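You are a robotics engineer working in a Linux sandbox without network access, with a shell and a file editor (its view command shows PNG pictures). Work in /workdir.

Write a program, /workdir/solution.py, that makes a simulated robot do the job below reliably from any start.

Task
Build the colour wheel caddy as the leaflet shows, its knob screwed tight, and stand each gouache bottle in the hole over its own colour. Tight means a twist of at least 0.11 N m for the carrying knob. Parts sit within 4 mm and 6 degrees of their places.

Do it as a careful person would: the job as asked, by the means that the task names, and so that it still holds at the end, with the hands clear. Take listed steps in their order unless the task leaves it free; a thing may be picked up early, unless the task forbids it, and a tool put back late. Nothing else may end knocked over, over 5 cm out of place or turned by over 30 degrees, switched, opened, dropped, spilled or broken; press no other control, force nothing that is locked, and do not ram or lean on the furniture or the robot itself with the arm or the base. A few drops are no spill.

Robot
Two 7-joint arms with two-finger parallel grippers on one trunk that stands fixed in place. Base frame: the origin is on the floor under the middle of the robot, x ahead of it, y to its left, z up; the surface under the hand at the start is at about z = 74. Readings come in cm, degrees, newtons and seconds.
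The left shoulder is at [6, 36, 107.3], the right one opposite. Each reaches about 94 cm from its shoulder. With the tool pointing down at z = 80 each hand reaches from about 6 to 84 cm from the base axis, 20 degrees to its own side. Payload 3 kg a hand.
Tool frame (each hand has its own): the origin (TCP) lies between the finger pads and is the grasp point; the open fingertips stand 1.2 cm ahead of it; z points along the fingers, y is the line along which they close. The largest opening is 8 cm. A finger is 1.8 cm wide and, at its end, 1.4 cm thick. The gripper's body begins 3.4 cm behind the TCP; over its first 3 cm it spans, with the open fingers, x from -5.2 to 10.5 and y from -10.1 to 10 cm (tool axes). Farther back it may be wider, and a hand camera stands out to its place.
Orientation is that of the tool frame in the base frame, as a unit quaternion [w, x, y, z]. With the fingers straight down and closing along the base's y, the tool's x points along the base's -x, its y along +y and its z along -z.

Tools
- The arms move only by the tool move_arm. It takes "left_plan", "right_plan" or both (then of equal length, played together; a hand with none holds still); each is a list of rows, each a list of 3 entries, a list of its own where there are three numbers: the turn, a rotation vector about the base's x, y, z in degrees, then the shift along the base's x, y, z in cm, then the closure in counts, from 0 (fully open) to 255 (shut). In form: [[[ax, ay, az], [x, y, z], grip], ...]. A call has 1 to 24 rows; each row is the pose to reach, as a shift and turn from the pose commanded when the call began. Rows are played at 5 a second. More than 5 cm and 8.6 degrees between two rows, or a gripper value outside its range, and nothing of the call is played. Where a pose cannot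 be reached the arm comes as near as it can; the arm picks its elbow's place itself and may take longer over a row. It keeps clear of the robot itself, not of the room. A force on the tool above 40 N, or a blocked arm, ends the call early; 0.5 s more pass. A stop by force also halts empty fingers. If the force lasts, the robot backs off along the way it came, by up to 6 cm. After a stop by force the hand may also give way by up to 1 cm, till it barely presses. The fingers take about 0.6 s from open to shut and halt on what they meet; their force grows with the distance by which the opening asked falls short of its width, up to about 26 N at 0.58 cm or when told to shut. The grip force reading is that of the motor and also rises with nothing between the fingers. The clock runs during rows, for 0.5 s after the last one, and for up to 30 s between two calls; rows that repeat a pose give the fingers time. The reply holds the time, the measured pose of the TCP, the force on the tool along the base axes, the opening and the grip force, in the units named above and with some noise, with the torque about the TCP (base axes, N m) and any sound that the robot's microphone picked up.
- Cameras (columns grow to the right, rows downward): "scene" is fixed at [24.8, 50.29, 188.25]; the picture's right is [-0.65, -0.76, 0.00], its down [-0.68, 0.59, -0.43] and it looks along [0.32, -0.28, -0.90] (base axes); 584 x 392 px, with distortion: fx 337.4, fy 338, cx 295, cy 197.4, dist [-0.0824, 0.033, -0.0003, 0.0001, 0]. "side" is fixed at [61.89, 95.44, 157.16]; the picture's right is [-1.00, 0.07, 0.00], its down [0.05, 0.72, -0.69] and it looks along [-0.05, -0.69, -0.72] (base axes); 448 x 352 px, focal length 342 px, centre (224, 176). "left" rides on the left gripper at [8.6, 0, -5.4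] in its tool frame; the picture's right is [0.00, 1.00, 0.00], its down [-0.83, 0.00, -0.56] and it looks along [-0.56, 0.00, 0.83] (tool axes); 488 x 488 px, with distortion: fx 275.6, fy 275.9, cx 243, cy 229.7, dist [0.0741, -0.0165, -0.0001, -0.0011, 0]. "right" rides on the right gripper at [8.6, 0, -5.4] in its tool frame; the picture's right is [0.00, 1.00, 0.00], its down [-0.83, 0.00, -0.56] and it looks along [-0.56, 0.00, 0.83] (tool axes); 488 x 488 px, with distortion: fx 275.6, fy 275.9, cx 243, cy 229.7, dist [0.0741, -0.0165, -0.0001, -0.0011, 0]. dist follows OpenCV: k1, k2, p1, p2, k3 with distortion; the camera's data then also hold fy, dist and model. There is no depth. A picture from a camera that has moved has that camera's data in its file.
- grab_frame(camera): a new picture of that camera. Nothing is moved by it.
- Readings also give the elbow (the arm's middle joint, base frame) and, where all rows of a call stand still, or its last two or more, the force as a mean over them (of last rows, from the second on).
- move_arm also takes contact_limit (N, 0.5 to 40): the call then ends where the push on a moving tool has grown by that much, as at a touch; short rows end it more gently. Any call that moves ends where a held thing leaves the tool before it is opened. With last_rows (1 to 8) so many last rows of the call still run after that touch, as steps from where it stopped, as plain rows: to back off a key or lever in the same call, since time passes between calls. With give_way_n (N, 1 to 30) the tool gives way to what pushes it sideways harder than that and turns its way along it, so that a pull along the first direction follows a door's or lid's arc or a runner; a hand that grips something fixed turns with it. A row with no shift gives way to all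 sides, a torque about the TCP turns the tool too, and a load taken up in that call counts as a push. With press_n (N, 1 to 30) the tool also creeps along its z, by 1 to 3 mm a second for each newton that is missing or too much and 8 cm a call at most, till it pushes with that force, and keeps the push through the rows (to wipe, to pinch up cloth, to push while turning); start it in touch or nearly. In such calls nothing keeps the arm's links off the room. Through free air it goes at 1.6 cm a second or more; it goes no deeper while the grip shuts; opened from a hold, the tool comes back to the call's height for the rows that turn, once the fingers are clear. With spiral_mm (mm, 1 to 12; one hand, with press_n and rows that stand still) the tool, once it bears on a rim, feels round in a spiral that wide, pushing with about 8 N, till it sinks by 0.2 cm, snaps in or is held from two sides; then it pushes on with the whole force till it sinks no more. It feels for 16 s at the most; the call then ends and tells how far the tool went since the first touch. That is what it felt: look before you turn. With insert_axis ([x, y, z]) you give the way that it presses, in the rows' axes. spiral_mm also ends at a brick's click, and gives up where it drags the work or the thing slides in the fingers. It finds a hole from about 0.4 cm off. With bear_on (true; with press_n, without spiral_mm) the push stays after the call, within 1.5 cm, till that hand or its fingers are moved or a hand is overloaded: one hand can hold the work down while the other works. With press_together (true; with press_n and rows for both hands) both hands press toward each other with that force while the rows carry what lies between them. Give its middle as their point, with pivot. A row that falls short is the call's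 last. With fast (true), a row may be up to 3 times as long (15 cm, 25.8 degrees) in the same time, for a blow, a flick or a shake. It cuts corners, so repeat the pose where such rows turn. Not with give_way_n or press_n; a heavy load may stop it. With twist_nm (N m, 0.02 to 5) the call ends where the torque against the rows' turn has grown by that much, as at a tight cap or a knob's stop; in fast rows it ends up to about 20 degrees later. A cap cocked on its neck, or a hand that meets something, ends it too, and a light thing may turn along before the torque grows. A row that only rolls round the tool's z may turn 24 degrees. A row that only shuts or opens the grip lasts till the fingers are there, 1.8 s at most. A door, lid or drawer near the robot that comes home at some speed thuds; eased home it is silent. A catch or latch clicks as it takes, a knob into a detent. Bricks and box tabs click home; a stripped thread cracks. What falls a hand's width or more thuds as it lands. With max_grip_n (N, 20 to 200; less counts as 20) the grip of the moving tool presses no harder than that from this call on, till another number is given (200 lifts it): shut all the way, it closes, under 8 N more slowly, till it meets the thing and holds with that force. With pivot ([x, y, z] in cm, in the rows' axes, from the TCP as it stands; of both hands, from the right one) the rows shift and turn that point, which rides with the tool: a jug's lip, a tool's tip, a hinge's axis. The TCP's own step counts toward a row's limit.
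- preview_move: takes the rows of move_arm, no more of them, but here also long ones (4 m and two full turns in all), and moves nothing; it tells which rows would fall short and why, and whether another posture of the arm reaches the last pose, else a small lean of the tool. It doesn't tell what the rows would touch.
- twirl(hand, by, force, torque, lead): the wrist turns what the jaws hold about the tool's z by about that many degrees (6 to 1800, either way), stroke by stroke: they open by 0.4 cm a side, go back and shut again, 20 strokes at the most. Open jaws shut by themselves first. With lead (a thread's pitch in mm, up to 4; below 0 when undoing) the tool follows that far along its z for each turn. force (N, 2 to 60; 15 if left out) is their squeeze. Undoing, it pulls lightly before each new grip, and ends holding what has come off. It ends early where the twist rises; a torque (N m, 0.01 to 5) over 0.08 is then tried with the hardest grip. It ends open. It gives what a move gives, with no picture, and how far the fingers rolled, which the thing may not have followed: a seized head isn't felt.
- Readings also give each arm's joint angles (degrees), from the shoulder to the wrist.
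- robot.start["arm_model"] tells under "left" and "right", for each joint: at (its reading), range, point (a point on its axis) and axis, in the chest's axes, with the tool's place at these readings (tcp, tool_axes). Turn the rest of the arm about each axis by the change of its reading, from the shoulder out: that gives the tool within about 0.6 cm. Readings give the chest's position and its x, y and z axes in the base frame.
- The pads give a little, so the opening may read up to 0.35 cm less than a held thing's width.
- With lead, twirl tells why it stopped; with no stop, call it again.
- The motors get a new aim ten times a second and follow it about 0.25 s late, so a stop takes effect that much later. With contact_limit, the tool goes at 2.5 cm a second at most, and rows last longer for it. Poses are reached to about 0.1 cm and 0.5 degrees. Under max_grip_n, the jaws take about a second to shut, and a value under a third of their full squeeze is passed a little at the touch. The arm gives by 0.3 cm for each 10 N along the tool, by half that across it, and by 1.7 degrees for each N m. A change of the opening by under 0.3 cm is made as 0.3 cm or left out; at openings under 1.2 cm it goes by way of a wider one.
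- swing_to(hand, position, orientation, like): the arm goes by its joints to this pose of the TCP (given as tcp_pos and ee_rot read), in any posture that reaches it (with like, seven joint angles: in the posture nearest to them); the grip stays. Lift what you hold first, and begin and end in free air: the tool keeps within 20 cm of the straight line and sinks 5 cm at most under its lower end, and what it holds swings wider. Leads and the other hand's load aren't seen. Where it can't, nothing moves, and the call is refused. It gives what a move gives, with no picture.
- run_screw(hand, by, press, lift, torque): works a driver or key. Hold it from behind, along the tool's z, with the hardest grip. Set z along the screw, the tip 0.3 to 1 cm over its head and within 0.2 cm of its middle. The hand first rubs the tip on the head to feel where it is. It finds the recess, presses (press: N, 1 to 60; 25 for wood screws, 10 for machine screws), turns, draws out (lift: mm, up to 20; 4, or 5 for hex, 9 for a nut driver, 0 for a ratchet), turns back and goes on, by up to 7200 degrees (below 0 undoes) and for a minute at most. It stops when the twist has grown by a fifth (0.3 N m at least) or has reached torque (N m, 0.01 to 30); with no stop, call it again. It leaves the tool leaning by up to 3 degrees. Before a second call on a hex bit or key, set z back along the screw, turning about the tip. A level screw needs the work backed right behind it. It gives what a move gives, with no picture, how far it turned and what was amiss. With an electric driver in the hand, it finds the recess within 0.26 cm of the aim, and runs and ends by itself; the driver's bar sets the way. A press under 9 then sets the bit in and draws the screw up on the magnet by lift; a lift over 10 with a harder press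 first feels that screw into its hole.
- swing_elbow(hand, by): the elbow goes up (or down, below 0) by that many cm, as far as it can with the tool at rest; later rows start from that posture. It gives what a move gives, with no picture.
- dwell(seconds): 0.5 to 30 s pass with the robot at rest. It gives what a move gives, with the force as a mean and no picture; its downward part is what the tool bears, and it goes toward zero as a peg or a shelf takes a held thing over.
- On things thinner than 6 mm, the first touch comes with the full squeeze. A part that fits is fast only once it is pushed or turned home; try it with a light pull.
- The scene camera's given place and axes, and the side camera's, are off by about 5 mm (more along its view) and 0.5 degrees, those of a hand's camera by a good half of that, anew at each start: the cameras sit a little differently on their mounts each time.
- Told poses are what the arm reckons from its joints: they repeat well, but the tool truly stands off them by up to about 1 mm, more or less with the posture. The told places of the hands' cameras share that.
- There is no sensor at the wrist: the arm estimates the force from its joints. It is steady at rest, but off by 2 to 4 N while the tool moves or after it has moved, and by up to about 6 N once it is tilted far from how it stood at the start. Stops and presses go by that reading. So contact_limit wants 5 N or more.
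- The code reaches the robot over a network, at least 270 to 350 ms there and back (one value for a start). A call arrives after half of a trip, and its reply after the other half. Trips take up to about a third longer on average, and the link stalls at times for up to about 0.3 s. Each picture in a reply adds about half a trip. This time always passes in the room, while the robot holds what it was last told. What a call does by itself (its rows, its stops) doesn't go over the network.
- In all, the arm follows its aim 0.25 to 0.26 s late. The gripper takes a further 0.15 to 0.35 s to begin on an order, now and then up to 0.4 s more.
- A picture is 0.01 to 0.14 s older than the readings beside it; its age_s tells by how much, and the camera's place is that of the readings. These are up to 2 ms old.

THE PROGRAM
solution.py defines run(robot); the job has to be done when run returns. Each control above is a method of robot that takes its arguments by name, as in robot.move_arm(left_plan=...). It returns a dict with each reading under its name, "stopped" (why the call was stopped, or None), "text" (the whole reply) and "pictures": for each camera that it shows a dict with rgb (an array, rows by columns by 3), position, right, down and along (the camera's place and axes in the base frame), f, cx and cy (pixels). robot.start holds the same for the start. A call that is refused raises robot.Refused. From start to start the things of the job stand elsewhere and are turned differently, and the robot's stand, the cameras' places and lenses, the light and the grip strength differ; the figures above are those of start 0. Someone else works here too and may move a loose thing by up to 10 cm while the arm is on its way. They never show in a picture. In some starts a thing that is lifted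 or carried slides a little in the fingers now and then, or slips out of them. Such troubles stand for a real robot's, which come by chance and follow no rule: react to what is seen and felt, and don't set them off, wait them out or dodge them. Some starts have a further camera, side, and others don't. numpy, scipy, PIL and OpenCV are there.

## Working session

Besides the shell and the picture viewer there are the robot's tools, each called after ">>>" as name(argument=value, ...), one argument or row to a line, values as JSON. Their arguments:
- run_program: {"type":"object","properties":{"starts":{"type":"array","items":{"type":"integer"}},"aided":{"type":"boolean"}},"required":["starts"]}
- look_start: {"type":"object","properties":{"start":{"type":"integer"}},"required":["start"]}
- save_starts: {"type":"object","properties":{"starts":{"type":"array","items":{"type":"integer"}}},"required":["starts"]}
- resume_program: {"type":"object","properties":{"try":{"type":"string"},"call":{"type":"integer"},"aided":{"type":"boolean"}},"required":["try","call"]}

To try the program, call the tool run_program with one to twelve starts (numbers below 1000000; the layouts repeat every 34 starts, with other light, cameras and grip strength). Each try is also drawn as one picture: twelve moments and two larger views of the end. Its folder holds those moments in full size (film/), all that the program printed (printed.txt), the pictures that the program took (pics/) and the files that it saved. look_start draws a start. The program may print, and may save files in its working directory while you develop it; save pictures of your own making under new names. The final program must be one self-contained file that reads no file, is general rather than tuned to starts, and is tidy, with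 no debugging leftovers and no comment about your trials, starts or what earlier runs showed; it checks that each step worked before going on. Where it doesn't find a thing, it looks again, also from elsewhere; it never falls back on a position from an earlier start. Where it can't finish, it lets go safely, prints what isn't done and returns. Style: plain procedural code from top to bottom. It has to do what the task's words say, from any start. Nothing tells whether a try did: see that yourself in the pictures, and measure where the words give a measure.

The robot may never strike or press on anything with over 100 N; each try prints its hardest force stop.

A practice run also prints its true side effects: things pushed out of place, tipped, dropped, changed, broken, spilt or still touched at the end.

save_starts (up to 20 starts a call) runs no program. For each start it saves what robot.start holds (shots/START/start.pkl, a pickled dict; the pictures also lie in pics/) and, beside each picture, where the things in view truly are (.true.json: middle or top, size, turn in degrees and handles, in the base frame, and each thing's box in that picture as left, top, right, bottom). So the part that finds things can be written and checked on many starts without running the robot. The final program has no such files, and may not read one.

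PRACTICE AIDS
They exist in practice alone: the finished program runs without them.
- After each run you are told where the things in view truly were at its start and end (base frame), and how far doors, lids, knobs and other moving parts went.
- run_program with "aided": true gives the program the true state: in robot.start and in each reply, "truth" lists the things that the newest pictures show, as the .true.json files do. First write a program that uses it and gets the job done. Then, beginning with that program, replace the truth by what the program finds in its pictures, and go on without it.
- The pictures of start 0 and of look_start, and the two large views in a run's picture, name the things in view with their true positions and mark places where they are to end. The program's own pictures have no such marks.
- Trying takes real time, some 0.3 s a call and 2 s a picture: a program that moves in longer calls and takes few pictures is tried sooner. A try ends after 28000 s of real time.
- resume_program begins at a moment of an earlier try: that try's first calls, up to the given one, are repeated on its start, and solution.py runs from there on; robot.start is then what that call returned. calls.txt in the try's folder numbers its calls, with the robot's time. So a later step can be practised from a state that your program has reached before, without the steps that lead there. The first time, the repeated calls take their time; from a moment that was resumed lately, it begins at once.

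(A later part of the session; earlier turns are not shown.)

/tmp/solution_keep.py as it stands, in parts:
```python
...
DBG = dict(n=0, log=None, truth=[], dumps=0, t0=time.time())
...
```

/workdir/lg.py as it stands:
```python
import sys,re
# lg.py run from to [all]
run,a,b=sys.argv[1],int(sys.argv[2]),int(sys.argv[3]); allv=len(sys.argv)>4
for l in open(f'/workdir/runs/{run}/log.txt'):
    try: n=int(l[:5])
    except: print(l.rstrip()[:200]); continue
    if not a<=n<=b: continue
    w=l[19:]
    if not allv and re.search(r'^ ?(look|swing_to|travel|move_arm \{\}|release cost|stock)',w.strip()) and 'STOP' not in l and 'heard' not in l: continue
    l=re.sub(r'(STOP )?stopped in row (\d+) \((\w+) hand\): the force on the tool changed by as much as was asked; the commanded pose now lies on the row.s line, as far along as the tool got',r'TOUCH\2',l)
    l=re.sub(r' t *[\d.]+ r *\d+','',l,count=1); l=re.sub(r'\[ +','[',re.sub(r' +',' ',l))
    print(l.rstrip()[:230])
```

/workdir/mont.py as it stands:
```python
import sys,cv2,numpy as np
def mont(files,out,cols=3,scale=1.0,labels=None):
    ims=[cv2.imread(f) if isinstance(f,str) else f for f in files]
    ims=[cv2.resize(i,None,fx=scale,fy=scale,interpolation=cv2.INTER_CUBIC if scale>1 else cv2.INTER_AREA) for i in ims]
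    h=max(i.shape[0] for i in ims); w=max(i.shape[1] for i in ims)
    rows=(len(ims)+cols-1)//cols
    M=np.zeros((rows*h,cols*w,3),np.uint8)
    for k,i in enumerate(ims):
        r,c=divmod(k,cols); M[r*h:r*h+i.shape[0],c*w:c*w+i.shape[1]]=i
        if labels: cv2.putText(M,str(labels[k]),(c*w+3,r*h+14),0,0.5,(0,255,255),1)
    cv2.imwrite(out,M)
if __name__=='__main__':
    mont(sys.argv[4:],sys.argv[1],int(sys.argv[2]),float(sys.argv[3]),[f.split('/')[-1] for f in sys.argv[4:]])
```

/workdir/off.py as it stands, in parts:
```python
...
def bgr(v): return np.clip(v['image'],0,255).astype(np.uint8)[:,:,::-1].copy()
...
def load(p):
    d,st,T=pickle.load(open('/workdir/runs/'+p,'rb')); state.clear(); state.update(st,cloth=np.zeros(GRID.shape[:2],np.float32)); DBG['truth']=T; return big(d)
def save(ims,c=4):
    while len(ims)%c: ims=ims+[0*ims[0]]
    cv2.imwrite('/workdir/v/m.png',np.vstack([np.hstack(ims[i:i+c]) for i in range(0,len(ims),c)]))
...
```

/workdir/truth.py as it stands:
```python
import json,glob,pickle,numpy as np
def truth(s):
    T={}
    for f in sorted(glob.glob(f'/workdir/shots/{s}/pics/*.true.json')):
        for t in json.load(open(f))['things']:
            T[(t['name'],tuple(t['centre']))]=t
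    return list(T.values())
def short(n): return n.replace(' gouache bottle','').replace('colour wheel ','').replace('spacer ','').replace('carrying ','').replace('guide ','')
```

```bash
cd /workdir && cat src/f_handle.py
```

```text
# ---------------------------------------------------------------- choosing a grip

def is_upright(thing):
    return tilt(thing) < 8


def grip_width(kind, height):
    radius = [r for a, b, r in STACK[kind] if a <= height][-1]
    return 2 * radius * state["scale"]


def grips(thing):
    """Ways to hold a thing, as (height on its axis, lean of the tool, how far the TCP stays back, slack)."""
    kind = thing["kind"]
    if kind == "plate":
        return [(1.25 + abs(lean) / 70, lean, 0, 1.6) for lean in (0, 8, -8, 15, -15)]
    if kind == "knob" and is_upright(thing):
        return [(KNOB_GRIP, 0, 0, slack) for slack in (1.8, 0.9)]
    if is_upright(thing):
        heights = {"pillar": (4.2, 4.5), "bottle": (9.0, 9.55)}[kind]
        leans = (0, 10, -10, 20, -20, 30, -30, 42, -42) + (52, -52, 62, -62) * (kind == "bottle")
        return [(h, lean, 0, slack) for h in heights for lean in leans for slack in (1.8, 0.9)]
    if kind == "pillar":
        return [(h, side * lean, polar(1, lean) @ [0.9, 1.08, 0] + 0.22 - 0.75 * state["scale"], slack)
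                for h in (2.8, 4.1, 4.6) for side in (1, -1) for slack in (2.0, 0.9) for lean in (44, 48, 55, 65, 69, 75, 90)]
    heights = (2.4, 5.1) if kind == "knob" else (1.3, 2.6) if thing.get("covered") else (1.3, 2.6, 5.9, 8.8)
    return [(h, side * lean, back, slack) for h in heights for side in (1, -1) for lean in (40, 52, 68, 75, 90, 105, 120, 132, 160)
            for back, slack in ((0.1, 2.0), (0.1, 0.9), (0.48, 2.0), (0.48, 0.9), (0.48, SNUG), (0.66, SNUG))]


def holds_on(thing):
    """Pairs of a grip and a spin about the thing's axis."""
    spins = np.arange(0, 360, 15) if abs(tilt(thing) - 90) > 20 else np.add.outer([0, 180], [0, 7, -7, 13, -13, 20, -20, 30, -30]).ravel()
    return [(grip, spin) for grip in grips(thing) for spin in spins]


def tool_poses(thing, holds):
    height, lean, back, _ = np.array([grip for grip, _ in holds], float).T
    spin, none = np.array([spin for _, spin in holds], float), np.zeros(len(holds))
    R = turn(np.c_[none, none, spin]) @ turn(np.c_[none, lean, none]) @ TOOL_DOWN
    P = state["scale"] * height[:, None] * UP - back[:, None] * unit(flat(R[:, :, 2]))
    return thing["c"] + P @ thing["R"].T, thing["R"] @ R


def hold_costs(hand, thing, holds, things, rise=0):
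    P, R = tool_poses(thing, holds)
    widths = np.array([grip_width(thing["kind"], grip[0]) + grip[3] for grip, _ in holds])
    cost = np.full(len(holds), np.inf)
    sensible = (R[:, 2, 2] < -0.2) & (np.abs(R[:, 2, 1]) < 0.55)
    for width in np.unique(widths[sensible]):
        k = sensible & (widths == width)
        cost[k] = pose_costs(hand, P[k], R[k], width, things, rise)
    for place, axes in thing.get("tried", ()):
        cost += 4 * np.exp(-(norm(P - middle(thing) - place) / 2) ** 2 - ((R - axes) ** 2).sum((1, 2)) / 0.2)
    blind = on_grid(state["cloth"], placed(P, R, np.outer([0.5, 0.8, 1.1], CAMERA_AT))).max(1) > state["desk"] + 1.5
    return cost + 6 * np.abs(R[:, 2, 1]) + (2 if is_upright(thing) else 6) * blind


def levelled(thing):
    """The same lying thing with its own y level."""
    axis = thing["R"][:, 2]
    if thing["kind"] == "plate" or abs(axis[2]) > 0.99:
        return thing
    return dict(thing, R=turn([0, 0, heading(axis)]) @ turn([0, tilt(thing), 0]))


def end_for_end(thing):
    return dict(thing, c=point_on(thing, [0, 0, length(thing["kind"])]), R=thing["R"] @ turn([0, 180, 0]))


def grip_cost(kind, grip, upright):
    height, lean, back, slack = grip
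    off_middle = abs(height - 0.55 * length(kind)) * abs(np.sin(np.radians(lean)))
    slant = 0.02 * abs(lean) if upright else 0.01 * abs(abs(lean) - 90)
    shallow = 0.5 * back + 3 * (back > 0.6 and kind != "pillar") + 0.5 * (height > length(kind) - 0.5)
    return 0.25 * off_middle + slant + shallow + 0.8 * (slack < 1) + 0.8 * (slack == SNUG)


def choose_grip(thing, goals, ignored, limit):
    """The best hand and hold that can both take a thing and bring it to one of the goals, or None."""
    rest = others(thing, *ignored)
    strays = solids_of([t for t in rest if "slot" not in t and t["kind"] != "base"])
    goals = [goal for goal in goals if solid_distance(rim_points(goal), strays).min() > 0]
    period = 90 if thing["kind"] == "plate" else 15
    holds, best = holds_on(thing), None
    senses = [thing, end_for_end(thing)] if thing["kind"] == "pillar" and not is_upright(thing) else [thing]
    for hand, sense in [(h, levelled(s)) for h in HANDS for s in senses]:
        if norm(flat(thing["c"] - shoulder(hand))) > 100:
            continue
        taking = hold_costs(hand, sense, holds, rest, 8) + [grip_cost(thing["kind"], grip, is_upright(thing)) for grip, _ in holds]
        options = {}
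        for k in np.argsort(taking)[:np.isfinite(taking).sum()]:
            options.setdefault((holds[k][0][:3], holds[k][1] % period if period == 90 else 0), k)
        for goal in goals if options else []:
            leaving = [((*grip, RELEASE_SLACK), spin + more) for grip, spin in options for more in range(0, 360, period)]
            placing = hold_costs(hand, goal, leaving, rest, 14 if "slot" in goal else 8).reshape(len(options), -1).min(1)
            total = taking[list(options.values())] + placing + 0.4 * (norm(pose(hand)[0] - park_place(hand)) < 2)
            if total.min() < (best["cost"] if best else limit):
                best = dict(cost=total.min(), hand=hand, hold=holds[list(options.values())[total.argmin()]], sense=sense, goal=goal)
    return best


def free_spots(thing):
    """Level places in front of the board where either hand can set a thing down and take it again."""
    points = np.array([[x, y, 0.0] for x in range(38, 57, 2) for y in range(-30, 31, 2)])
    floor = ground(points[:, None] + np.r_[polar(6, np.arange(12) * 30.0), [[0, 0, 0]]])
    points[:, 2] = floor[:, 0]
    room = np.min([cylinder_distance(points + UP, *solid[:4]) for solid in solids_of(others(thing))], axis=0)
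    merit = np.where(np.ptp(floor, axis=1) == 0, np.minimum(room, 12.5) - 0.08 * norm(points[:, :2] - [46, 0]), -9)
    merit[norm(flat(points - middle(thing))) < 3] -= 3
    spots = []
    for k in np.argsort(-merit):
        if len(spots) < 3 and room[k] > 5.5 and merit[k] > 0 and all(norm(points[k] - s) > 9 for s in spots):
            spots.append(points[k])
    return spots


def laid_at(kind, spot, yaw):
    radius = {"pillar": 0.75, "bottle": 1.58, "knob": 1.58}[kind]
    return lying(kind, spot + radius * state["scale"] * UP, yaw, 9 * (kind == "knob"))


def plan_for(thing, ignored=(), slots=(), limit=np.inf):
    """The next move for a thing: into one of the slots if it can go there, else to stand or lie in the open."""
    kind, moves, upright = thing["kind"], thing.get("moves", 0), is_upright(thing)
    plans = [choose_grip(thing, [seat(slot) for slot in slots], ignored, limit)] if slots and (upright or kind in ("plate", "pillar")) else []

    def cheapest():
        return min((p for p in plans if p), key=lambda p: p["cost"], default=None)

    def consider(goals, detour):
        if not cheapest() or cheapest()["cost"] > detour + 1.5:
            plan = choose_grip(thing, goals, ignored, limit)
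            plans.append(plan and dict(plan, cost=plan["cost"] + detour))

    spots = free_spots(thing) if moves < 6 else []
    if kind != "plate":
        consider([make(kind, spot) for spot in spots], 4 + 4 * moves * upright)
    if kind != "plate" and not upright:
        consider([laid_at(kind, spot, yaw) for spot in spots[:1] for yaw in (0, 180)], 8 + 4 * moves)
    return cheapest()


# ---------------------------------------------------------------- taking and carrying

def in_tool(thing, P, R):
    return dict(thing, c=(thing["c"] - P) @ R, R=R.T @ thing["R"])


def in_room(thing, P, R):
    return dict(thing, c=P + R @ thing["c"], R=R @ thing["R"])


def check_surroundings(thing, views):
    """Follow the loose things next to one that is about to be taken."""
    for other in list(state["loose"]):
        old = middle(other)
        if other is not thing and not other.get("faint") and norm(old - middle(thing)) < 20 and in_sight(other, views):
            if not follow(other, views) or norm(middle(other) - old) > 1:
                other["faint"], state["doubt"] = True, old
                raise RuntimeError(f"a {other['kind']} nearby may have moved")


def take(thing, plan):
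    hand, hold = plan["hand"], plan["hold"]
    thing.update(c=plan["sense"]["c"], R=plan["sense"]["R"])
    width = grip_width(thing["kind"], hold[0][0])
    by_cloth = on_grid(state["cloth"], point_on(thing, hold[0][0] * UP) + polar(4.5, np.arange(12) * 30.0)).max() > state["desk"] + 0.1
    wide = width + (SNUG if by_cloth and not is_upright(thing) else hold[0][3])
    points, room = hand_points(wide)

    def aim(above=0.0):
        P, R = (a[0] for a in tool_poses(thing, [hold]))
        tips, way = P + points[room < 0.2] @ R.T, UP - R[2, 1] * R[:, 1]
        return P + (above + max((support(tips) + 0.2 - tips[:, 2]).max(), 0)) * way / way[2], R

    def sight(slack):
        views.append(look(hand))
        gone = refine(thing, views[-1:], others(thing), slack)["score"] < 0.4 * thing["score"] * (len(views) > 1)
        there = not gone and follow(thing, views, slack) or len(views) > 1 and thing.get("covered")
        if not there or norm(aim()[0] - planned) > 1.2:
            raise RuntimeError(f"the {thing['kind']} is not where it was")

    (planned, R), views = aim(), []
    thing["tried"] = [*thing.get("tried", ()), (planned - middle(thing), R)]
    over = max(rim_points(thing)[:, 2].max() + 2.2 - planned[2], 2.5)
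    make_way_for(hand)
    widen(hand)
    travel(hand, aim(over)[0] + 6 * UP, R)
    sight(0.8)
    check_surroundings(thing, views)
    state["grip"][hand] = int(255 * (1 - wide / 8))
    free_move(hand, *aim(over), 1.6)
    sight(0.4)
    stopped = move(hand, *aim(), step=0.6, ease=2, contact_limit=9)
    if pose(hand)[0][2] - aim()[0][2] > 0.45:
        move(hand, *aim(over))
        raise RuntimeError(f"the fingers met something by the {thing['kind']} ({stopped})")
    views.append(look(hand))
    again = refine(thing, views, others(thing), 0.25)
    note("at grip", middle(again) - middle(thing), "%.2f" % again["score"], truth_error(again), "tcp err", pose(hand)[0] - aim()[0])  #D
    thing.update(laid_flat(again if again["score"] > 0.35 else thing))
    shut(hand)
    if not -0.45 < opening(hand) - width < 0.35:
        set_opening(hand, max(wide, opening(hand) + RELEASE_SLACK))
        move(hand, *aim(over))
        raise RuntimeError(f"the grip on the {thing['kind']} missed")
    held = in_tool(thing, views[-1]["P"], views[-1]["R"])
    square = turn_onto(held["R"][:, 2], held["R"][:, 2] * [1, 0, 1])
    gripped = point_on(held, hold[0][0] * UP)
    state["held"] = dict(held, c=gripped * [1, 0, 1] + square @ (held["c"] - gripped), R=square @ held["R"], width=opening(hand),
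                         hand=hand, tried=[], asides=0, home=make(thing["kind"], thing["c"], thing["R"]))
    forget(thing)
    view = look(hand)
    state["as seen"] = fit_in_hand(fit_in_hand(state["held"], view), view), view


def lift(hand):
    """Raise what was taken; a lying bottle is first drawn out from under the cloth."""
    P, R = pose(hand)
    thing = in_room(state["held"], P, R)
    under = on_grid(state["cloth"], point_on(thing, np.arange(3, 11)[:, None] * UP)).max() > state["desk"] + 1.5
    if thing["kind"] == "bottle" and not is_upright(thing) and under:
        points = np.r_[hand_points(opening(hand))[0], rim_points(state["held"])]
        ways = [P + 1.2 * UP + np.linspace(0, 1, 9)[:, None] * (rise * UP - far * unit(flat(thing["R"][:, 2])))
                for far, rise in ((8, 1), (8, 4), (6, 1), (6, 4), (4, 1), (4, 4), (2, 3))]
        for way in ways:
            if solid_distance(placed(way, np.tile(R, (9, 1, 1)), points), solids_of([t for t in all_things() if tilt(t) < 60])).min() > 0.6:
                free_move(hand, way[0], R, 0.6)
                free_move(hand, way[-1], R, 1)
                break
    free_move(hand, pose(hand)[0] + 2 * UP, R, 1)
    free_move(hand, pose(hand)[0] + 4 * UP, R, 2)


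def is_held(hand):
    return bool(state["held"]) and opening(hand) > 0.4 * state["held"]["width"]


def fit_in_hand(seed, view, slack=1.0, reaches=(8, 5, 3, 2, 2)):
    return fit(seed, [dict(view, P=np.zeros(3), R=np.eye(3))], slack * np.array([0.25, 0.15, 0.25]), slack * np.array([1, 3, 1]), reaches)


def sameness(thing, view, old_view):
    """How alike two pictures are within the outline of a thing in the hand, up to 1."""
    mask = np.zeros(view["image"].shape[:2], np.uint8)
    for a, b, r in STACK[thing["kind"]][thing["kind"] == "plate":]:
        rims = point_on(thing, np.concatenate([circle([0, 0, z], r, 16)[0] for z in (a, b)]))
        cv2.fillConvexPoly(mask, cv2.convexHull(project(view, view["P"] + rims @ view["R"].T).astype(np.int32)), 1)
    mask = cv2.erode(mask * (open_part(view) > 0), np.ones((9, 9))) > 0
    shades = [np.log(10 + v["image"]) for v in (view, old_view)]
    new, old = ((cv2.GaussianBlur(s, (0, 0), 1.2) - cv2.GaussianBlur(s, (0, 0), 2.4))[mask].ravel() for s in shades)
    return new @ old / (norm(new) * norm(old) + 1e-9)


def skin(thing, view):
    """The colours of points all over a thing in the hand, and which of them show."""
    stack, thing = STACK[thing["kind"]][thing["kind"] == "plate":], in_room(thing, view["P"], view["R"])
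    rings = [(z, r) for a, b, r in stack for z in np.arange(a + 0.1, b, 0.2)]
    rings += [(z, share * r) for a, b, r in stack for z in (a, b) for share in (0.3, 0.5, 0.7, 0.85)]
    local = np.concatenate([circle([0, 0, z], r, 24)[0] for z, r in rings])
    points, eye = point_on(thing, local), (camera(view)[0] - thing["c"]) @ thing["R"] / state["scale"]
    return np.log(10 + sample(view["image"], project(view, points))), faces(thing["kind"], local, eye) & sees(view, points)


def skin_match(old, new):
    """At about how many points two skins show the same colour."""
    change = (new[0] - old[0])[new[1] & old[1]]
    return np.exp(-4 * norm(change - np.median(change, axis=0)) ** 2).sum() if len(change) else 0.0


def check_hold(hand):
    """Take a picture, and follow the held thing if it has slid in the fingers since the last one."""
    held, (before, old_view), view = state["held"], state["as seen"], look(hand)
    if not is_held(hand):
        raise RuntimeError(f"the {held['kind']} has slipped out of the fingers")

    def change(found):
        return norm(rim_points(found) - rim_points(before)).max()

    def gain(found):
        return fit_in_hand(found, view, 0.01, [2])["score"] - fit_in_hand(found, old_view, 0.01, [2])["score"]

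    def match(found):
        return skin_match(skin(before, old_view), skin(found, view))

    def better(found, slides, sides, swings):
        axis = before["R"][:, 2]
        fits = [fit_in_hand(dict(before, c=R @ (before["c"] + slide * axis + side * np.cross(axis, [0, 1, 0])), R=R @ before["R"]), view)
< truncated lines 291-319 >
...one], opening(hand), all_things(), leeway=0.3)[0]):
        raise RuntimeError(f"the {goal['kind']} has shifted too far in the fingers")
    return P, R


def release_costs(hand, goal):
    """The costs, places and axes of the tool poses that bring the held thing to a goal."""
    held = state["held"]
    R = np.array([goal["R"] @ turn([0, 0, spin]) @ held["R"].T for spin in range(0, 360, 90 if held["kind"] == "plate" else 5)])
    P = goal["c"] - R @ held["c"]
    cost = pose_costs(hand, P + 0.1 * UP, R, held["width"] + RELEASE_SLACK - 0.1, all_things(), 14 if "slot" in goal else 8)
    return cost + 6 * np.abs(R[:, 2, 1]), P, R


def choose_release(hand, goal):
    cost, P, R = release_costs(hand, goal)
    if not np.isfinite(cost.min()):
        raise RuntimeError(f"no way to set the {goal['kind']} down as it is held")
    note("release cost %.2f" % cost.min())  #D
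    return P[cost.argmin()], R[cost.argmin()]


def let_go(hand, rise):
    state["held"] = None
    set_opening(hand, opening(hand) + 0.1 + RELEASE_SLACK)
    free_move(hand, pose(hand)[0] + 2.5 * UP, None, 0.9)
    free_move(hand, pose(hand)[0] + (rise - 2.5) * UP)


def press_down(hand, P, R):
    """Lower the tool toward a pose and a little past it, until what it holds bears on something."""
    for _ in range(5):
        before = pose(hand)[0][2]
        target = flat(P) + max(P[2] - 0.7, before - 2.6) * UP
        move(hand, target, R, 0.11, contact_limit=6)
        if not is_held(hand):
            raise RuntimeError(f"the {state['held']['kind']} has slipped out of the fingers")
        if before - pose(hand)[0][2] < 0.08:
            break
    return pose(hand)[0][2] - P[2]


def set_down(hand, goal):
    """Stand or lay the held thing on the desk."""
    P, R = choose_release(hand, goal)
    travel(hand, P + 5 * UP, R)
    for height in (3, 0.7):
        check_hold(hand)
        P, R = tool_for(hand, goal, R)
        move(hand, P + height * UP, R, 0.4, contact_limit=7)
    press_down(hand, P, R)
    note("touch down", pose(hand)[0] - P)  #D
    held = state["held"]
    thing = dict(held, c=goal["c"], R=goal["R"], moves=held.get("moves", 0) + 1, covered=False, faint=False, inspected=False)
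    state["loose"].append(thing)
    let_go(hand, 7)
    follow(thing, [look(hand)], 0.8)


def rolling_poses(thing, way):
    """Tool poses that set the fingers' sides behind a lying thing, and how far under its top they reach."""
    centre = point_on(thing, {"pillar": 2.8, "bottle": 3.4, "knob": 3.6}[thing["kind"]] * UP)
    behind, pitch, spin = (a.ravel() for a in np.meshgrid(np.arange(0, 3.3, 0.4), np.arange(-50, 51, 10), [0, 180]))
    R = np.array([tool_axes(heading(way) + s, p) for p, s in zip(pitch, spin)])
    P = centre - behind[:, None] * way + 6 * UP
    points, room = hand_points(ROLLING_WIDTH)
    for _ in range(70):
        tips = placed(P - 0.1 * UP, R, points[room < 0.2])
        P[:, 2] -= 0.1 * (np.minimum(solid_distance(tips, solids_of([thing])), tips[..., 2] - support(tips) - 0.3).min(1) > 0.1)
    return P, R, rim_points(thing)[:, 2].max() - tips[..., 2].min(1)


def rolling_plan(thing, ignored=()):
    """A way to roll a lying thing toward free room or toward the robot, or None."""
    if not 60 < tilt(thing) < 120 or thing.get("rolls", 0) > 7:
        return None
    thing.update(levelled(thing))
    rest, best = others(thing, *ignored), dict(cost=np.inf)
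    axis = point_on(thing, np.linspace(0, length(thing["kind"]), 5)[:, None] * UP)
    for way in (thing["R"][:, 1], -thing["R"][:, 1]):
        path = axis + np.arange(9)[:, None, None] * way
        gaps = np.minimum(solid_distance(path, solids_of(rest)), leaflet_distance(path)).min(1)
        steps = ground(path[:, :, None] + np.outer([-3.4, 3.4], way)).max((1, 2)) > ground(path).max(1)
        reach = np.min([norm(flat(path[:, 2] - shoulder(h))) for h in HANDS], axis=0)
        cloth = np.maximum(on_grid(state["cloth"], path[:, :, None] + np.outer([-4.2, 4.2], way)) - state["desk"], 0).max(2).min(1)
        merit = 2 * np.minimum(gaps, 4.5) - np.maximum(reach - 80, 0) - 3 * steps - 0.5 * cloth ** 2 - 0.1 * np.arange(9)
        merit[np.minimum.accumulate(gaps) < min(gaps[0], 2) - 0.1] = -np.inf
        far = merit.argmax()
        P, R, bite = rolling_poses(thing, way)
        shifts = np.where(bite > 0.8, far + 0.3, min(2 * far, 4))[:, None] * way
        for hand in HANDS * bool(far):
            cost = sum(pose_costs(hand, P + k * shifts, R, ROLLING_WIDTH, rest, 5) for k in (0, 0.5, 1)) / 3 - 4 * np.minimum(bite, 1.6) - merit[far]
            if cost.min() < best["cost"]:
                best = dict(cost=cost.min(), hand=hand, P=P[cost.argmin()], R=R[cost.argmin()], shift=shifts[cost.argmin()], bite=bite[cost.argmin()])
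    return best if np.isfinite(best["cost"]) else None


def roll_aside(thing, plan):
    note("PLAN roll aside", thing["kind"], thing.get("paint"), middle(thing), {k: v for k, v in plan.items() if k != "R"}, plan["R"][:, 2])  #D
    hand, P, R, on_top = plan["hand"], plan["P"], plan["R"], plan["bite"] < 0.8
    make_way_for(hand)
    travel(hand, P + 4 * UP, R)
    set_opening(hand, ROLLING_WIDTH)
    move(hand, P + UP, R, 0.5, contact_limit=6)
    move(hand, P - 0.6 * on_top * UP, R, 0.1, contact_limit=6)
    if on_top:
        move(hand, pose(hand)[0] - 0.3 * UP, R, 0.1)
    move(hand, pose(hand)[0] + plan["shift"], R, 0.15, contact_limit=18)
    free_move(hand, pose(hand)[0] + 5 * UP, R, 1)
    thing.update(c=thing["c"] + flat(pose(hand)[0] - P) / (1 + on_top), inspected=False, rolls=thing.get("rolls", 0) + 1)
    return True


def put_aside(hand):
    """Get the held thing safely onto the desk, in a plainer way each time that fails."""
    held = state["held"]
    held["asides"] += 1
    spots = free_spots(in_room(held, *pose(hand)))
    on_desk = abs(held["home"]["c"][2] - state["desk"]) < 1.5
    goals = [held["home"]] * bool(is_upright(held["home"]) and on_desk)
    if held["kind"] == "plate":
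        goals += [make("plate", spot + PLATE_THICK * UP) for spot in spots]
    else:
        goals += [make(held["kind"], spot) for spot in spots] + [laid_at(held["kind"], spot, yaw) for spot in spots for yaw in (0, 180)]
    for goal in goals[held["asides"] - 1:] * (held["asides"] < 3):
        if np.isfinite(release_costs(hand, goal)[0].min()):
            return set_down(hand, goal)
    P, R = pose(hand)
    for spot in spots[:held["asides"] < 4]:
        thing = in_room(held, P, R)
        travel(hand, P + spot - flat(middle(thing)) + (9 - rim_points(thing)[:, 2].min()) * UP, R)
    lower_and_let_go(hand)


def lower_and_let_go(hand):
    move(hand, flat(pose(hand)[0]) + state["desk"] * UP, step=0.4, contact_limit=6)
    let_go(hand, 7)


# ---------------------------------------------------------------- fitting the parts

def aim_for(hand, slot, R):
    """The tool pose that seats the held part, measured anew in one picture."""
    view = check_hold(hand)
    if not measure_caddy([view], [in_room(state["held"], view["P"], view["R"])]):
        raise RuntimeError("the caddy is not where it was")
    goal = seat(slot)
    if slot in HUE:
        hole = point_on(state["plate"], polar(BOTTLE_RING, 45 * list(HUE).index(slot)))
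        goal["c"] = goal["c"] + 0.5 * flat(hole - goal["c"])
    return tool_for(hand, goal, R)


def feel_in(hand, P, R, depth, doubt):
    """Lower the held part to a tool pose; where it meets a rim, try the likeliest place that is still untried."""
    places = 0.1 * patch(-3, 3.1, -3, 3.1)
    odds = 1 / (1 + (norm(places) / doubt) ** 2) ** 2
    target = P
    for _ in range(9):
        short = press_down(hand, target, R)
        note("feel", target - P, "at", pose(hand)[0] - P, "tool", flat(pose(hand)[0] - P) @ unit(np.c_[np.cross(R[:, 1], UP), R[:, 1]].T).T, state["reading"][hand + "_wrist_force"])  #D
        if short < depth:
            return True
        odds *= ramp(norm(places - flat(pose(hand)[0] - P)), 0.2 * doubt, 0.9 * doubt) + 0.05
        odds *= 0.4 + 0.6 * ramp(norm(places - flat(target - P)), 0, 0.08)
        target = P + places[odds.argmax()]
        for height in (0.6, 0.3):
            move(hand, target + (short + height) * UP, R, 0.3)
    return False


def roll(hand, angle, step, **options):
    """Turn the tool clockwise on the spot; tells how far it went."""
    count, before = int(np.ceil(abs(angle) / step)), heading(pose(hand)[1][:, 0])
    rows = [[[0, 0, -angle * k / count], [0, 0, 0], state["grip"][hand]] for k in range(1, count + 1)]
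    stopped = rows and command("move_arm", **{hand + "_plan": rows}, **options)["stopped"]
    return (before - heading(pose(hand)[1][:, 0]) + 20) % 360 - 20 if stopped else angle


def wrist_room(hand, way):
    """How far the wrist can still turn clockwise (1) or back (-1), in whole facets of the knob."""
    model = state["arms"][hand]
    way *= np.sign(np.dot(model["axis"][6], model["tool_axes"][2]))
    room = way * (model["range"][6][int(way > 0)] - state["reading"][hand + "_joint angles"][6])
    return np.clip(45 * ((room - 10) // 45), 0, 270)


def screw_stroke(hand):
    """Turn the gripped knob on, pressing so that the base cannot turn along; true once it is tight."""
    stroke = wrist_room(hand, 1)
    turned = roll(hand, stroke, 11.25, press_n=10, twist_nm=KNOB_TWIST)
    tight = bool(turned < stroke - 18 and roll(hand, 20, 2, press_n=14, twist_nm=KNOB_TWIST) < 16)
    note("stroke", stroke, turned, tight, brief("knob", "base"))  #D
    state["screwing"] = hand, heading(pose(hand)[1][:, 1]) - heading(state["base"]["R"][:, 1])
    return tight


def grip_knob(wind_back):
    """Take the knob on the caddy by the same facets as before; tells with which hand."""
    hand, width = state["screwing"][0], grip_width("knob", KNOB_GRIP)

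    def grip_pose():
        yaw = heading(state["base"]["R"][:, 0]) + state["screwing"][1]
        now = heading(pose(hand)[1][:, 1]) - 90
        return point_on(seat("knob"), (KNOB_GRIP + 0.2) * UP), tool_axes(now + wrap(yaw - now, 45))

    make_way_for(hand)
    if norm(flat(pose(hand)[0] - grip_pose()[0])) > 1:
        travel(hand, grip_pose()[0] + 6 * UP, tool_axes(heading(state["base"]["c"] - shoulder(hand))))
    set_opening(hand, width + 1.3)
    roll(hand, -wrist_room(hand, -1) * wind_back, 22.5)
    if not measure_caddy([look(hand)]):
        raise RuntimeError("the caddy is not where it was")
    P, R = grip_pose()
    for rise in (0.3, 0):
        free_move(hand, P + rise * UP, R, 1)
    shut(hand)
    if opening(hand) < width - 0.8:
        state["built"].remove("knob")
        let_go(hand, 6)
        raise RuntimeError("the knob is not on the caddy")
    return hand


def tighten():
    """Screw the knob down stroke by stroke."""
    for _ in range(12):
        hand = grip_knob(True)
        state["tight"] = screw_stroke(hand)
        if state["tight"]:
            break
    let_go(hand, 6)
    if not state["tight"]:
        raise RuntimeError("the knob is not tight yet")


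def grip_rod(shift):
    """Take the base by the top of its rod, in a way that also serves after a shift; tells with which hand."""
    R = np.array([tool_axes(yaw, pitch) for yaw in range(0, 360, 15) for pitch in (0, 15, -15)])
    P = np.tile(point_on(state["base"], ROD_GRIP * UP), (len(R), 1))
    costs = {h: pose_costs(h, P, R, 2.4, all_things(), 7) + pose_costs(h, P + shift, R, 2.4, state["loose"], 7) for h in HANDS}
    hand = min(HANDS, key=lambda h: costs[h].min())
    if not np.isfinite(costs[hand].min()):
        raise RuntimeError("there is no way to take the base")
    R = R[costs[hand].argmin()]
    make_way_for(hand)
    travel(hand, P[0] + 6 * UP, R)
    set_opening(hand, 2.4)
    if not measure_caddy([look(hand)]):
        raise RuntimeError("the caddy is not where it was")
    for rise in (1.5, 0):
        move(hand, point_on(state["base"], (ROD_GRIP + rise) * UP), R, 0.6, contact_limit=9)
    shut(hand)
    if opening(hand) < 0.25:
        let_go(hand, 6)
        raise RuntimeError("the grip on the base's rod missed")
    return hand


def easier_place():
    """The nearest free place on the board where a hand gets at all of the caddy's holes."""
    here = state["base"]["c"]
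    places = here + 5 * patch(-2, 2.1, -2, 2.1)
    ways = here + np.linspace(0.2, 1, 5)[:, None, None] * (places - here) - UP
    room = solid_distance(ways[:, :, None] + polar(11.4 * state["scale"], np.arange(36) * 10.0), solids_of(state["loose"])).min((0, 2))
    level = np.ptp(ground(places[:, None] + polar(11.4 * state["scale"], np.arange(8) * 45.0)), axis=1) == 0
    too_far = np.min([norm(flat(places - shoulder(h))) for h in HANDS], axis=0) - EASY_REACH
    cost = norm(places - here) + 3 * np.maximum(np.maximum(too_far + 1, 16 - leaflet_distance(places)), 0)
    return places[np.where(level & (room > 1.2) | (norm(places - here) < 0.1), cost, np.inf).argmin()]


def carry_caddy(place):
    """Raise the caddy just off the board by its knob or rod, and set it down at a place nearby."""
    state["carries"] += 1
    hand = grip_knob(False) if state["tight"] else grip_rod(flat(place - state["base"]["c"]))
    state.setdefault("caddy home", state["base"]["c"])
    (P, R), shift = pose(hand), flat(place - state["base"]["c"])
    for target, step in ((P + 0.7 * UP, 0.25), (P + shift + 0.7 * UP, 0.6)):
        if move(hand, target, R, step):
            break
    move(hand, flat(pose(hand)[0]) + P[2] * UP, R, 0.15, contact_limit=20)
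    state["base"] = dict(state["base"], c=state["base"]["c"] + flat(pose(hand)[0] - P))
    note("carried", shift, pose(hand)[0] - P)  #D
    let_go(hand, 6)
    check_caddy()


def put_in(hand, slot):
    """Bring the held part over its place in the caddy, lower it home and let go while it bears there."""
    rim, depth = {"pillar": (PEG, 0.3), "plate": (length("base") - PILLAR_BODY, 0.3), "knob": (1.2, 0.85),
                  "bottle": (POCKET_DEPTH + PILLAR_BODY + PLATE_THICK, 0.3)}[kind_of(slot)]
    rim *= state["scale"]
    P, R = choose_release(hand, seat(slot))
    travel(hand, P + (rim + 4) * UP, R)
    for doubt in (0.1, 0.15):
        P, R = aim_for(hand, slot, R)
        for height in (2.2, 1.2):
            move(hand, P + (rim + height) * UP, R, 0.3 * height, contact_limit=8)
        P, R = aim_for(hand, slot, R)
        for height in (0.75, 0.4):
            move(hand, P + (rim + height) * UP, R, 0.25, contact_limit=8)
        if feel_in(hand, P, R, depth, doubt):
            break
        move(hand, flat(pose(hand)[0]) + (P[2] + rim + 3) * UP, R, 0.5)
    else:
        raise RuntimeError(f"the {kind_of(slot)} does not go in")
    if slot == "knob":
        screw_stroke(hand)
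    state["built"].append(slot)
    let_go(hand, 6)
    views = [look(hand)]
    free_move(hand, pose(hand)[0] + 6 * UP)
    views.append(look(hand))
    measure_caddy(views)
    if not check_seat(slot, views):
        raise RuntimeError(f"the {kind_of(slot)} does not sit in its place")
```

```bash
cd /workdir && cat > t40.py <<'E'
from off import *
V=load('033_start96/d_recover_0326.pkl')
save([bgr(v) for v in V][:6],3)
for t in DBG['truth']:
    if 'guide' in t['name']: print(t)
E
python3 t40.py; cp v/m.png v/a.png; python3 lg.py 033_start87 300 366 | grep -v "follow bottle" | cut -c1-220 | head -40; ls runs/033_start87/*.pkl
```

```text
{'name': 'guide plate', 'centre': [73.4, 11.0, 76.8], 'size': [18.0, 18.0, 2.2], 'yaw': -6.0, 'tilt': 8, 'foot_top_z': [74.4, 79.1]}
 300 move_arm {'contact_limit': 6} r [42.2, -9.84, 78.4] F [0.2, 0.0, -3.8] w 3.46 TOUCH3
 300 touch down [-0. 0.02 0. ]
 304 follow knob None [41.94 -9.98 76.57] moved [-0.06 0.02 0.09] tilt 0.0 score 0.45 TRUE[carrying e[0.04 0.02 0.17] tilt 0.0/0]
 304 CHECKPOINT ['plate']
 312 follow knob None [41.89 -10.02 76.73] moved [-0.04 -0.04 0.16] tilt 0.0 score 0.53 TRUE[carrying e[-0.01 -0.02 0.33] tilt 0.0/0]
 312 PLAN knob None [41.89 -10.02 76.73] tilt 0 left ((5.2, 0, 0, 1.8), (270)) cost 1.1 knob [65.82 22.55 82.17] 0.0
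 316 follow knob None [41.96 -9.93 76.53] moved [0.07 0.09 -0.2 ] tilt 0.0 score 0.55 TRUE[carrying e[0.06 0.07 0.13] tilt 0.0/0]
 318 follow knob None [41.95 -9.98 76.38] moved [-0.02 -0.05 -0.15] tilt 0.0 score 0.53 TRUE[carrying e[0.05 0.02 -0.02] tilt 0.0/0]
 319 move_arm {'contact_limit': 9} l [41.94, -9.96, 78.29] F [0.6, -2.0, -0.2] w 5.2
 320 at grip [-0.01 0. 0.04] 0.49 TRUE[carrying e[0.03 0.02 0.02] tilt 0.0/0] tcp err [-0.01 0.02 -0.04]
 325 hold knob same 0.77 TRUE[carrying e[0. 0.08 0. ] tilt 0.3/0]
 326 move_arm {} l [41.91, -9.99, 92.03] F [1.1, -0.1, -0.4] w 0.0 STOP stopped in row 2 (left hand): the held thing left the tool; the commanded pose is now the measured one
 326 MISHAP the left hand was stopped in row 2 (left hand): the held thing left the tool; the commanded pose is now the measured one at call 326
 326 CHECKPOINT ['plate']
 343 plate [-0.01 -0.07 -0.01] -0.01 score 0.89 695
 343 base [-0.01 -0.02 -0.02] 0.07 score 0.85 194 TRUE[colour e[0.01 0.03 -0.04] tilt 0.0/0]
 343 seated? plate [0. -0.06 0.01] tilt 0.1 score 0.89 691 TRUE[guide e[0.01 -0.02 -0.03] tilt 0.1/0]
 343 seated? knob [0.1 -0.02 1.67] tilt 0.9 score 0.24 152 TRUE[carrying e[33.71 34.81 10.67] tilt 0.9/180]
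 343 CHECKPOINT ['plate']
 350 follow knob None [32.16 -12.32 76.52] moved [0.06 -0.03 0.04] tilt 180.0 score 0.75 TRUE[carrying e[-0.04 -0.02 0.12] tilt 180.0/180]
 350 MISHAP there is no way to bring the knob to its place at call 350
 350 CHECKPOINT ['plate']
 365 plate [-0. -0.07 0. ] -0.08 score 0.90 697
 365 base [-0. -0.01 -0. ] 0.01 score 0.86 195 TRUE[colour e[0.01 0.02 -0.04] tilt 0.0/0]
 365 seated? plate [0. -0.06 0.01] tilt 0.1 score 0.90 692 TRUE[guide e[0.01 -0.04 -0.04] tilt 0.1/0]
 365 follow knob None [32.11 -12.3 76.48] moved [-0.04 0.02 -0.04] tilt 180.0 score 0.80 TRUE[carrying e[-0.09 -0. 0.08] tilt 180.0/180]
 365 seated? knob [0.08 -0.01 1.63] tilt 1.1 score 0.28 152 TRUE[carrying e[33.69 34.81 10.63] tilt 1.1/180]
 365 CHECKPOINT ['plate']
 365 MISHAP there is no way to bring the knob to its place at call 365
 365 CHECKPOINT ['plate']
runs/033_start87/c_0000.pkl
runs/033_start87/c_0082.pkl
runs/033_start87/c_0117.pkl
runs/033_start87/c_0147.pkl
runs/033_start87/c_0178.pkl
runs/033_start87/c_0192.pkl
runs/033_start87/c_0207.pkl
runs/033_start87/c_0236.pkl
runs/033_start87/c_0243.pkl
runs/033_start87/c_0272.pkl
runs/033_start87/c_0304.pkl
runs/033_start87/c_0326.pkl
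runs/033_start87/c_0343.pkl
runs/033_start87/c_0350.pkl
runs/033_start87/c_0365.pkl
runs/033_start87/c_0379.pkl
runs/033_start87/c_0393.pkl
runs/033_start87/c_0407.pkl
runs/033_start87/c_0421.pkl
runs/033_start87/c_0435.pkl
runs/033_start87/d_hold_0099.pkl
runs/033_start87/d_inspect_0279.pkl
runs/033_start87/d_inspect_0312.pkl
runs/033_start87/d_inspect_0350.pkl
runs/033_start87/d_recover_0207.pkl
runs/033_start87/d_recover_0343.pkl
runs/033_start87/d_recover_0365.pkl
runs/033_start87/d_recover_0379.pkl
runs/033_start87/d_recover_0393.pkl
runs/033_start87/d_recover_0407.pkl
runs/033_start87/d_recover_0421.pkl
runs/033_start87/d_recover_0435.pkl
runs/033_start87/d_survey_0082.pkl
```

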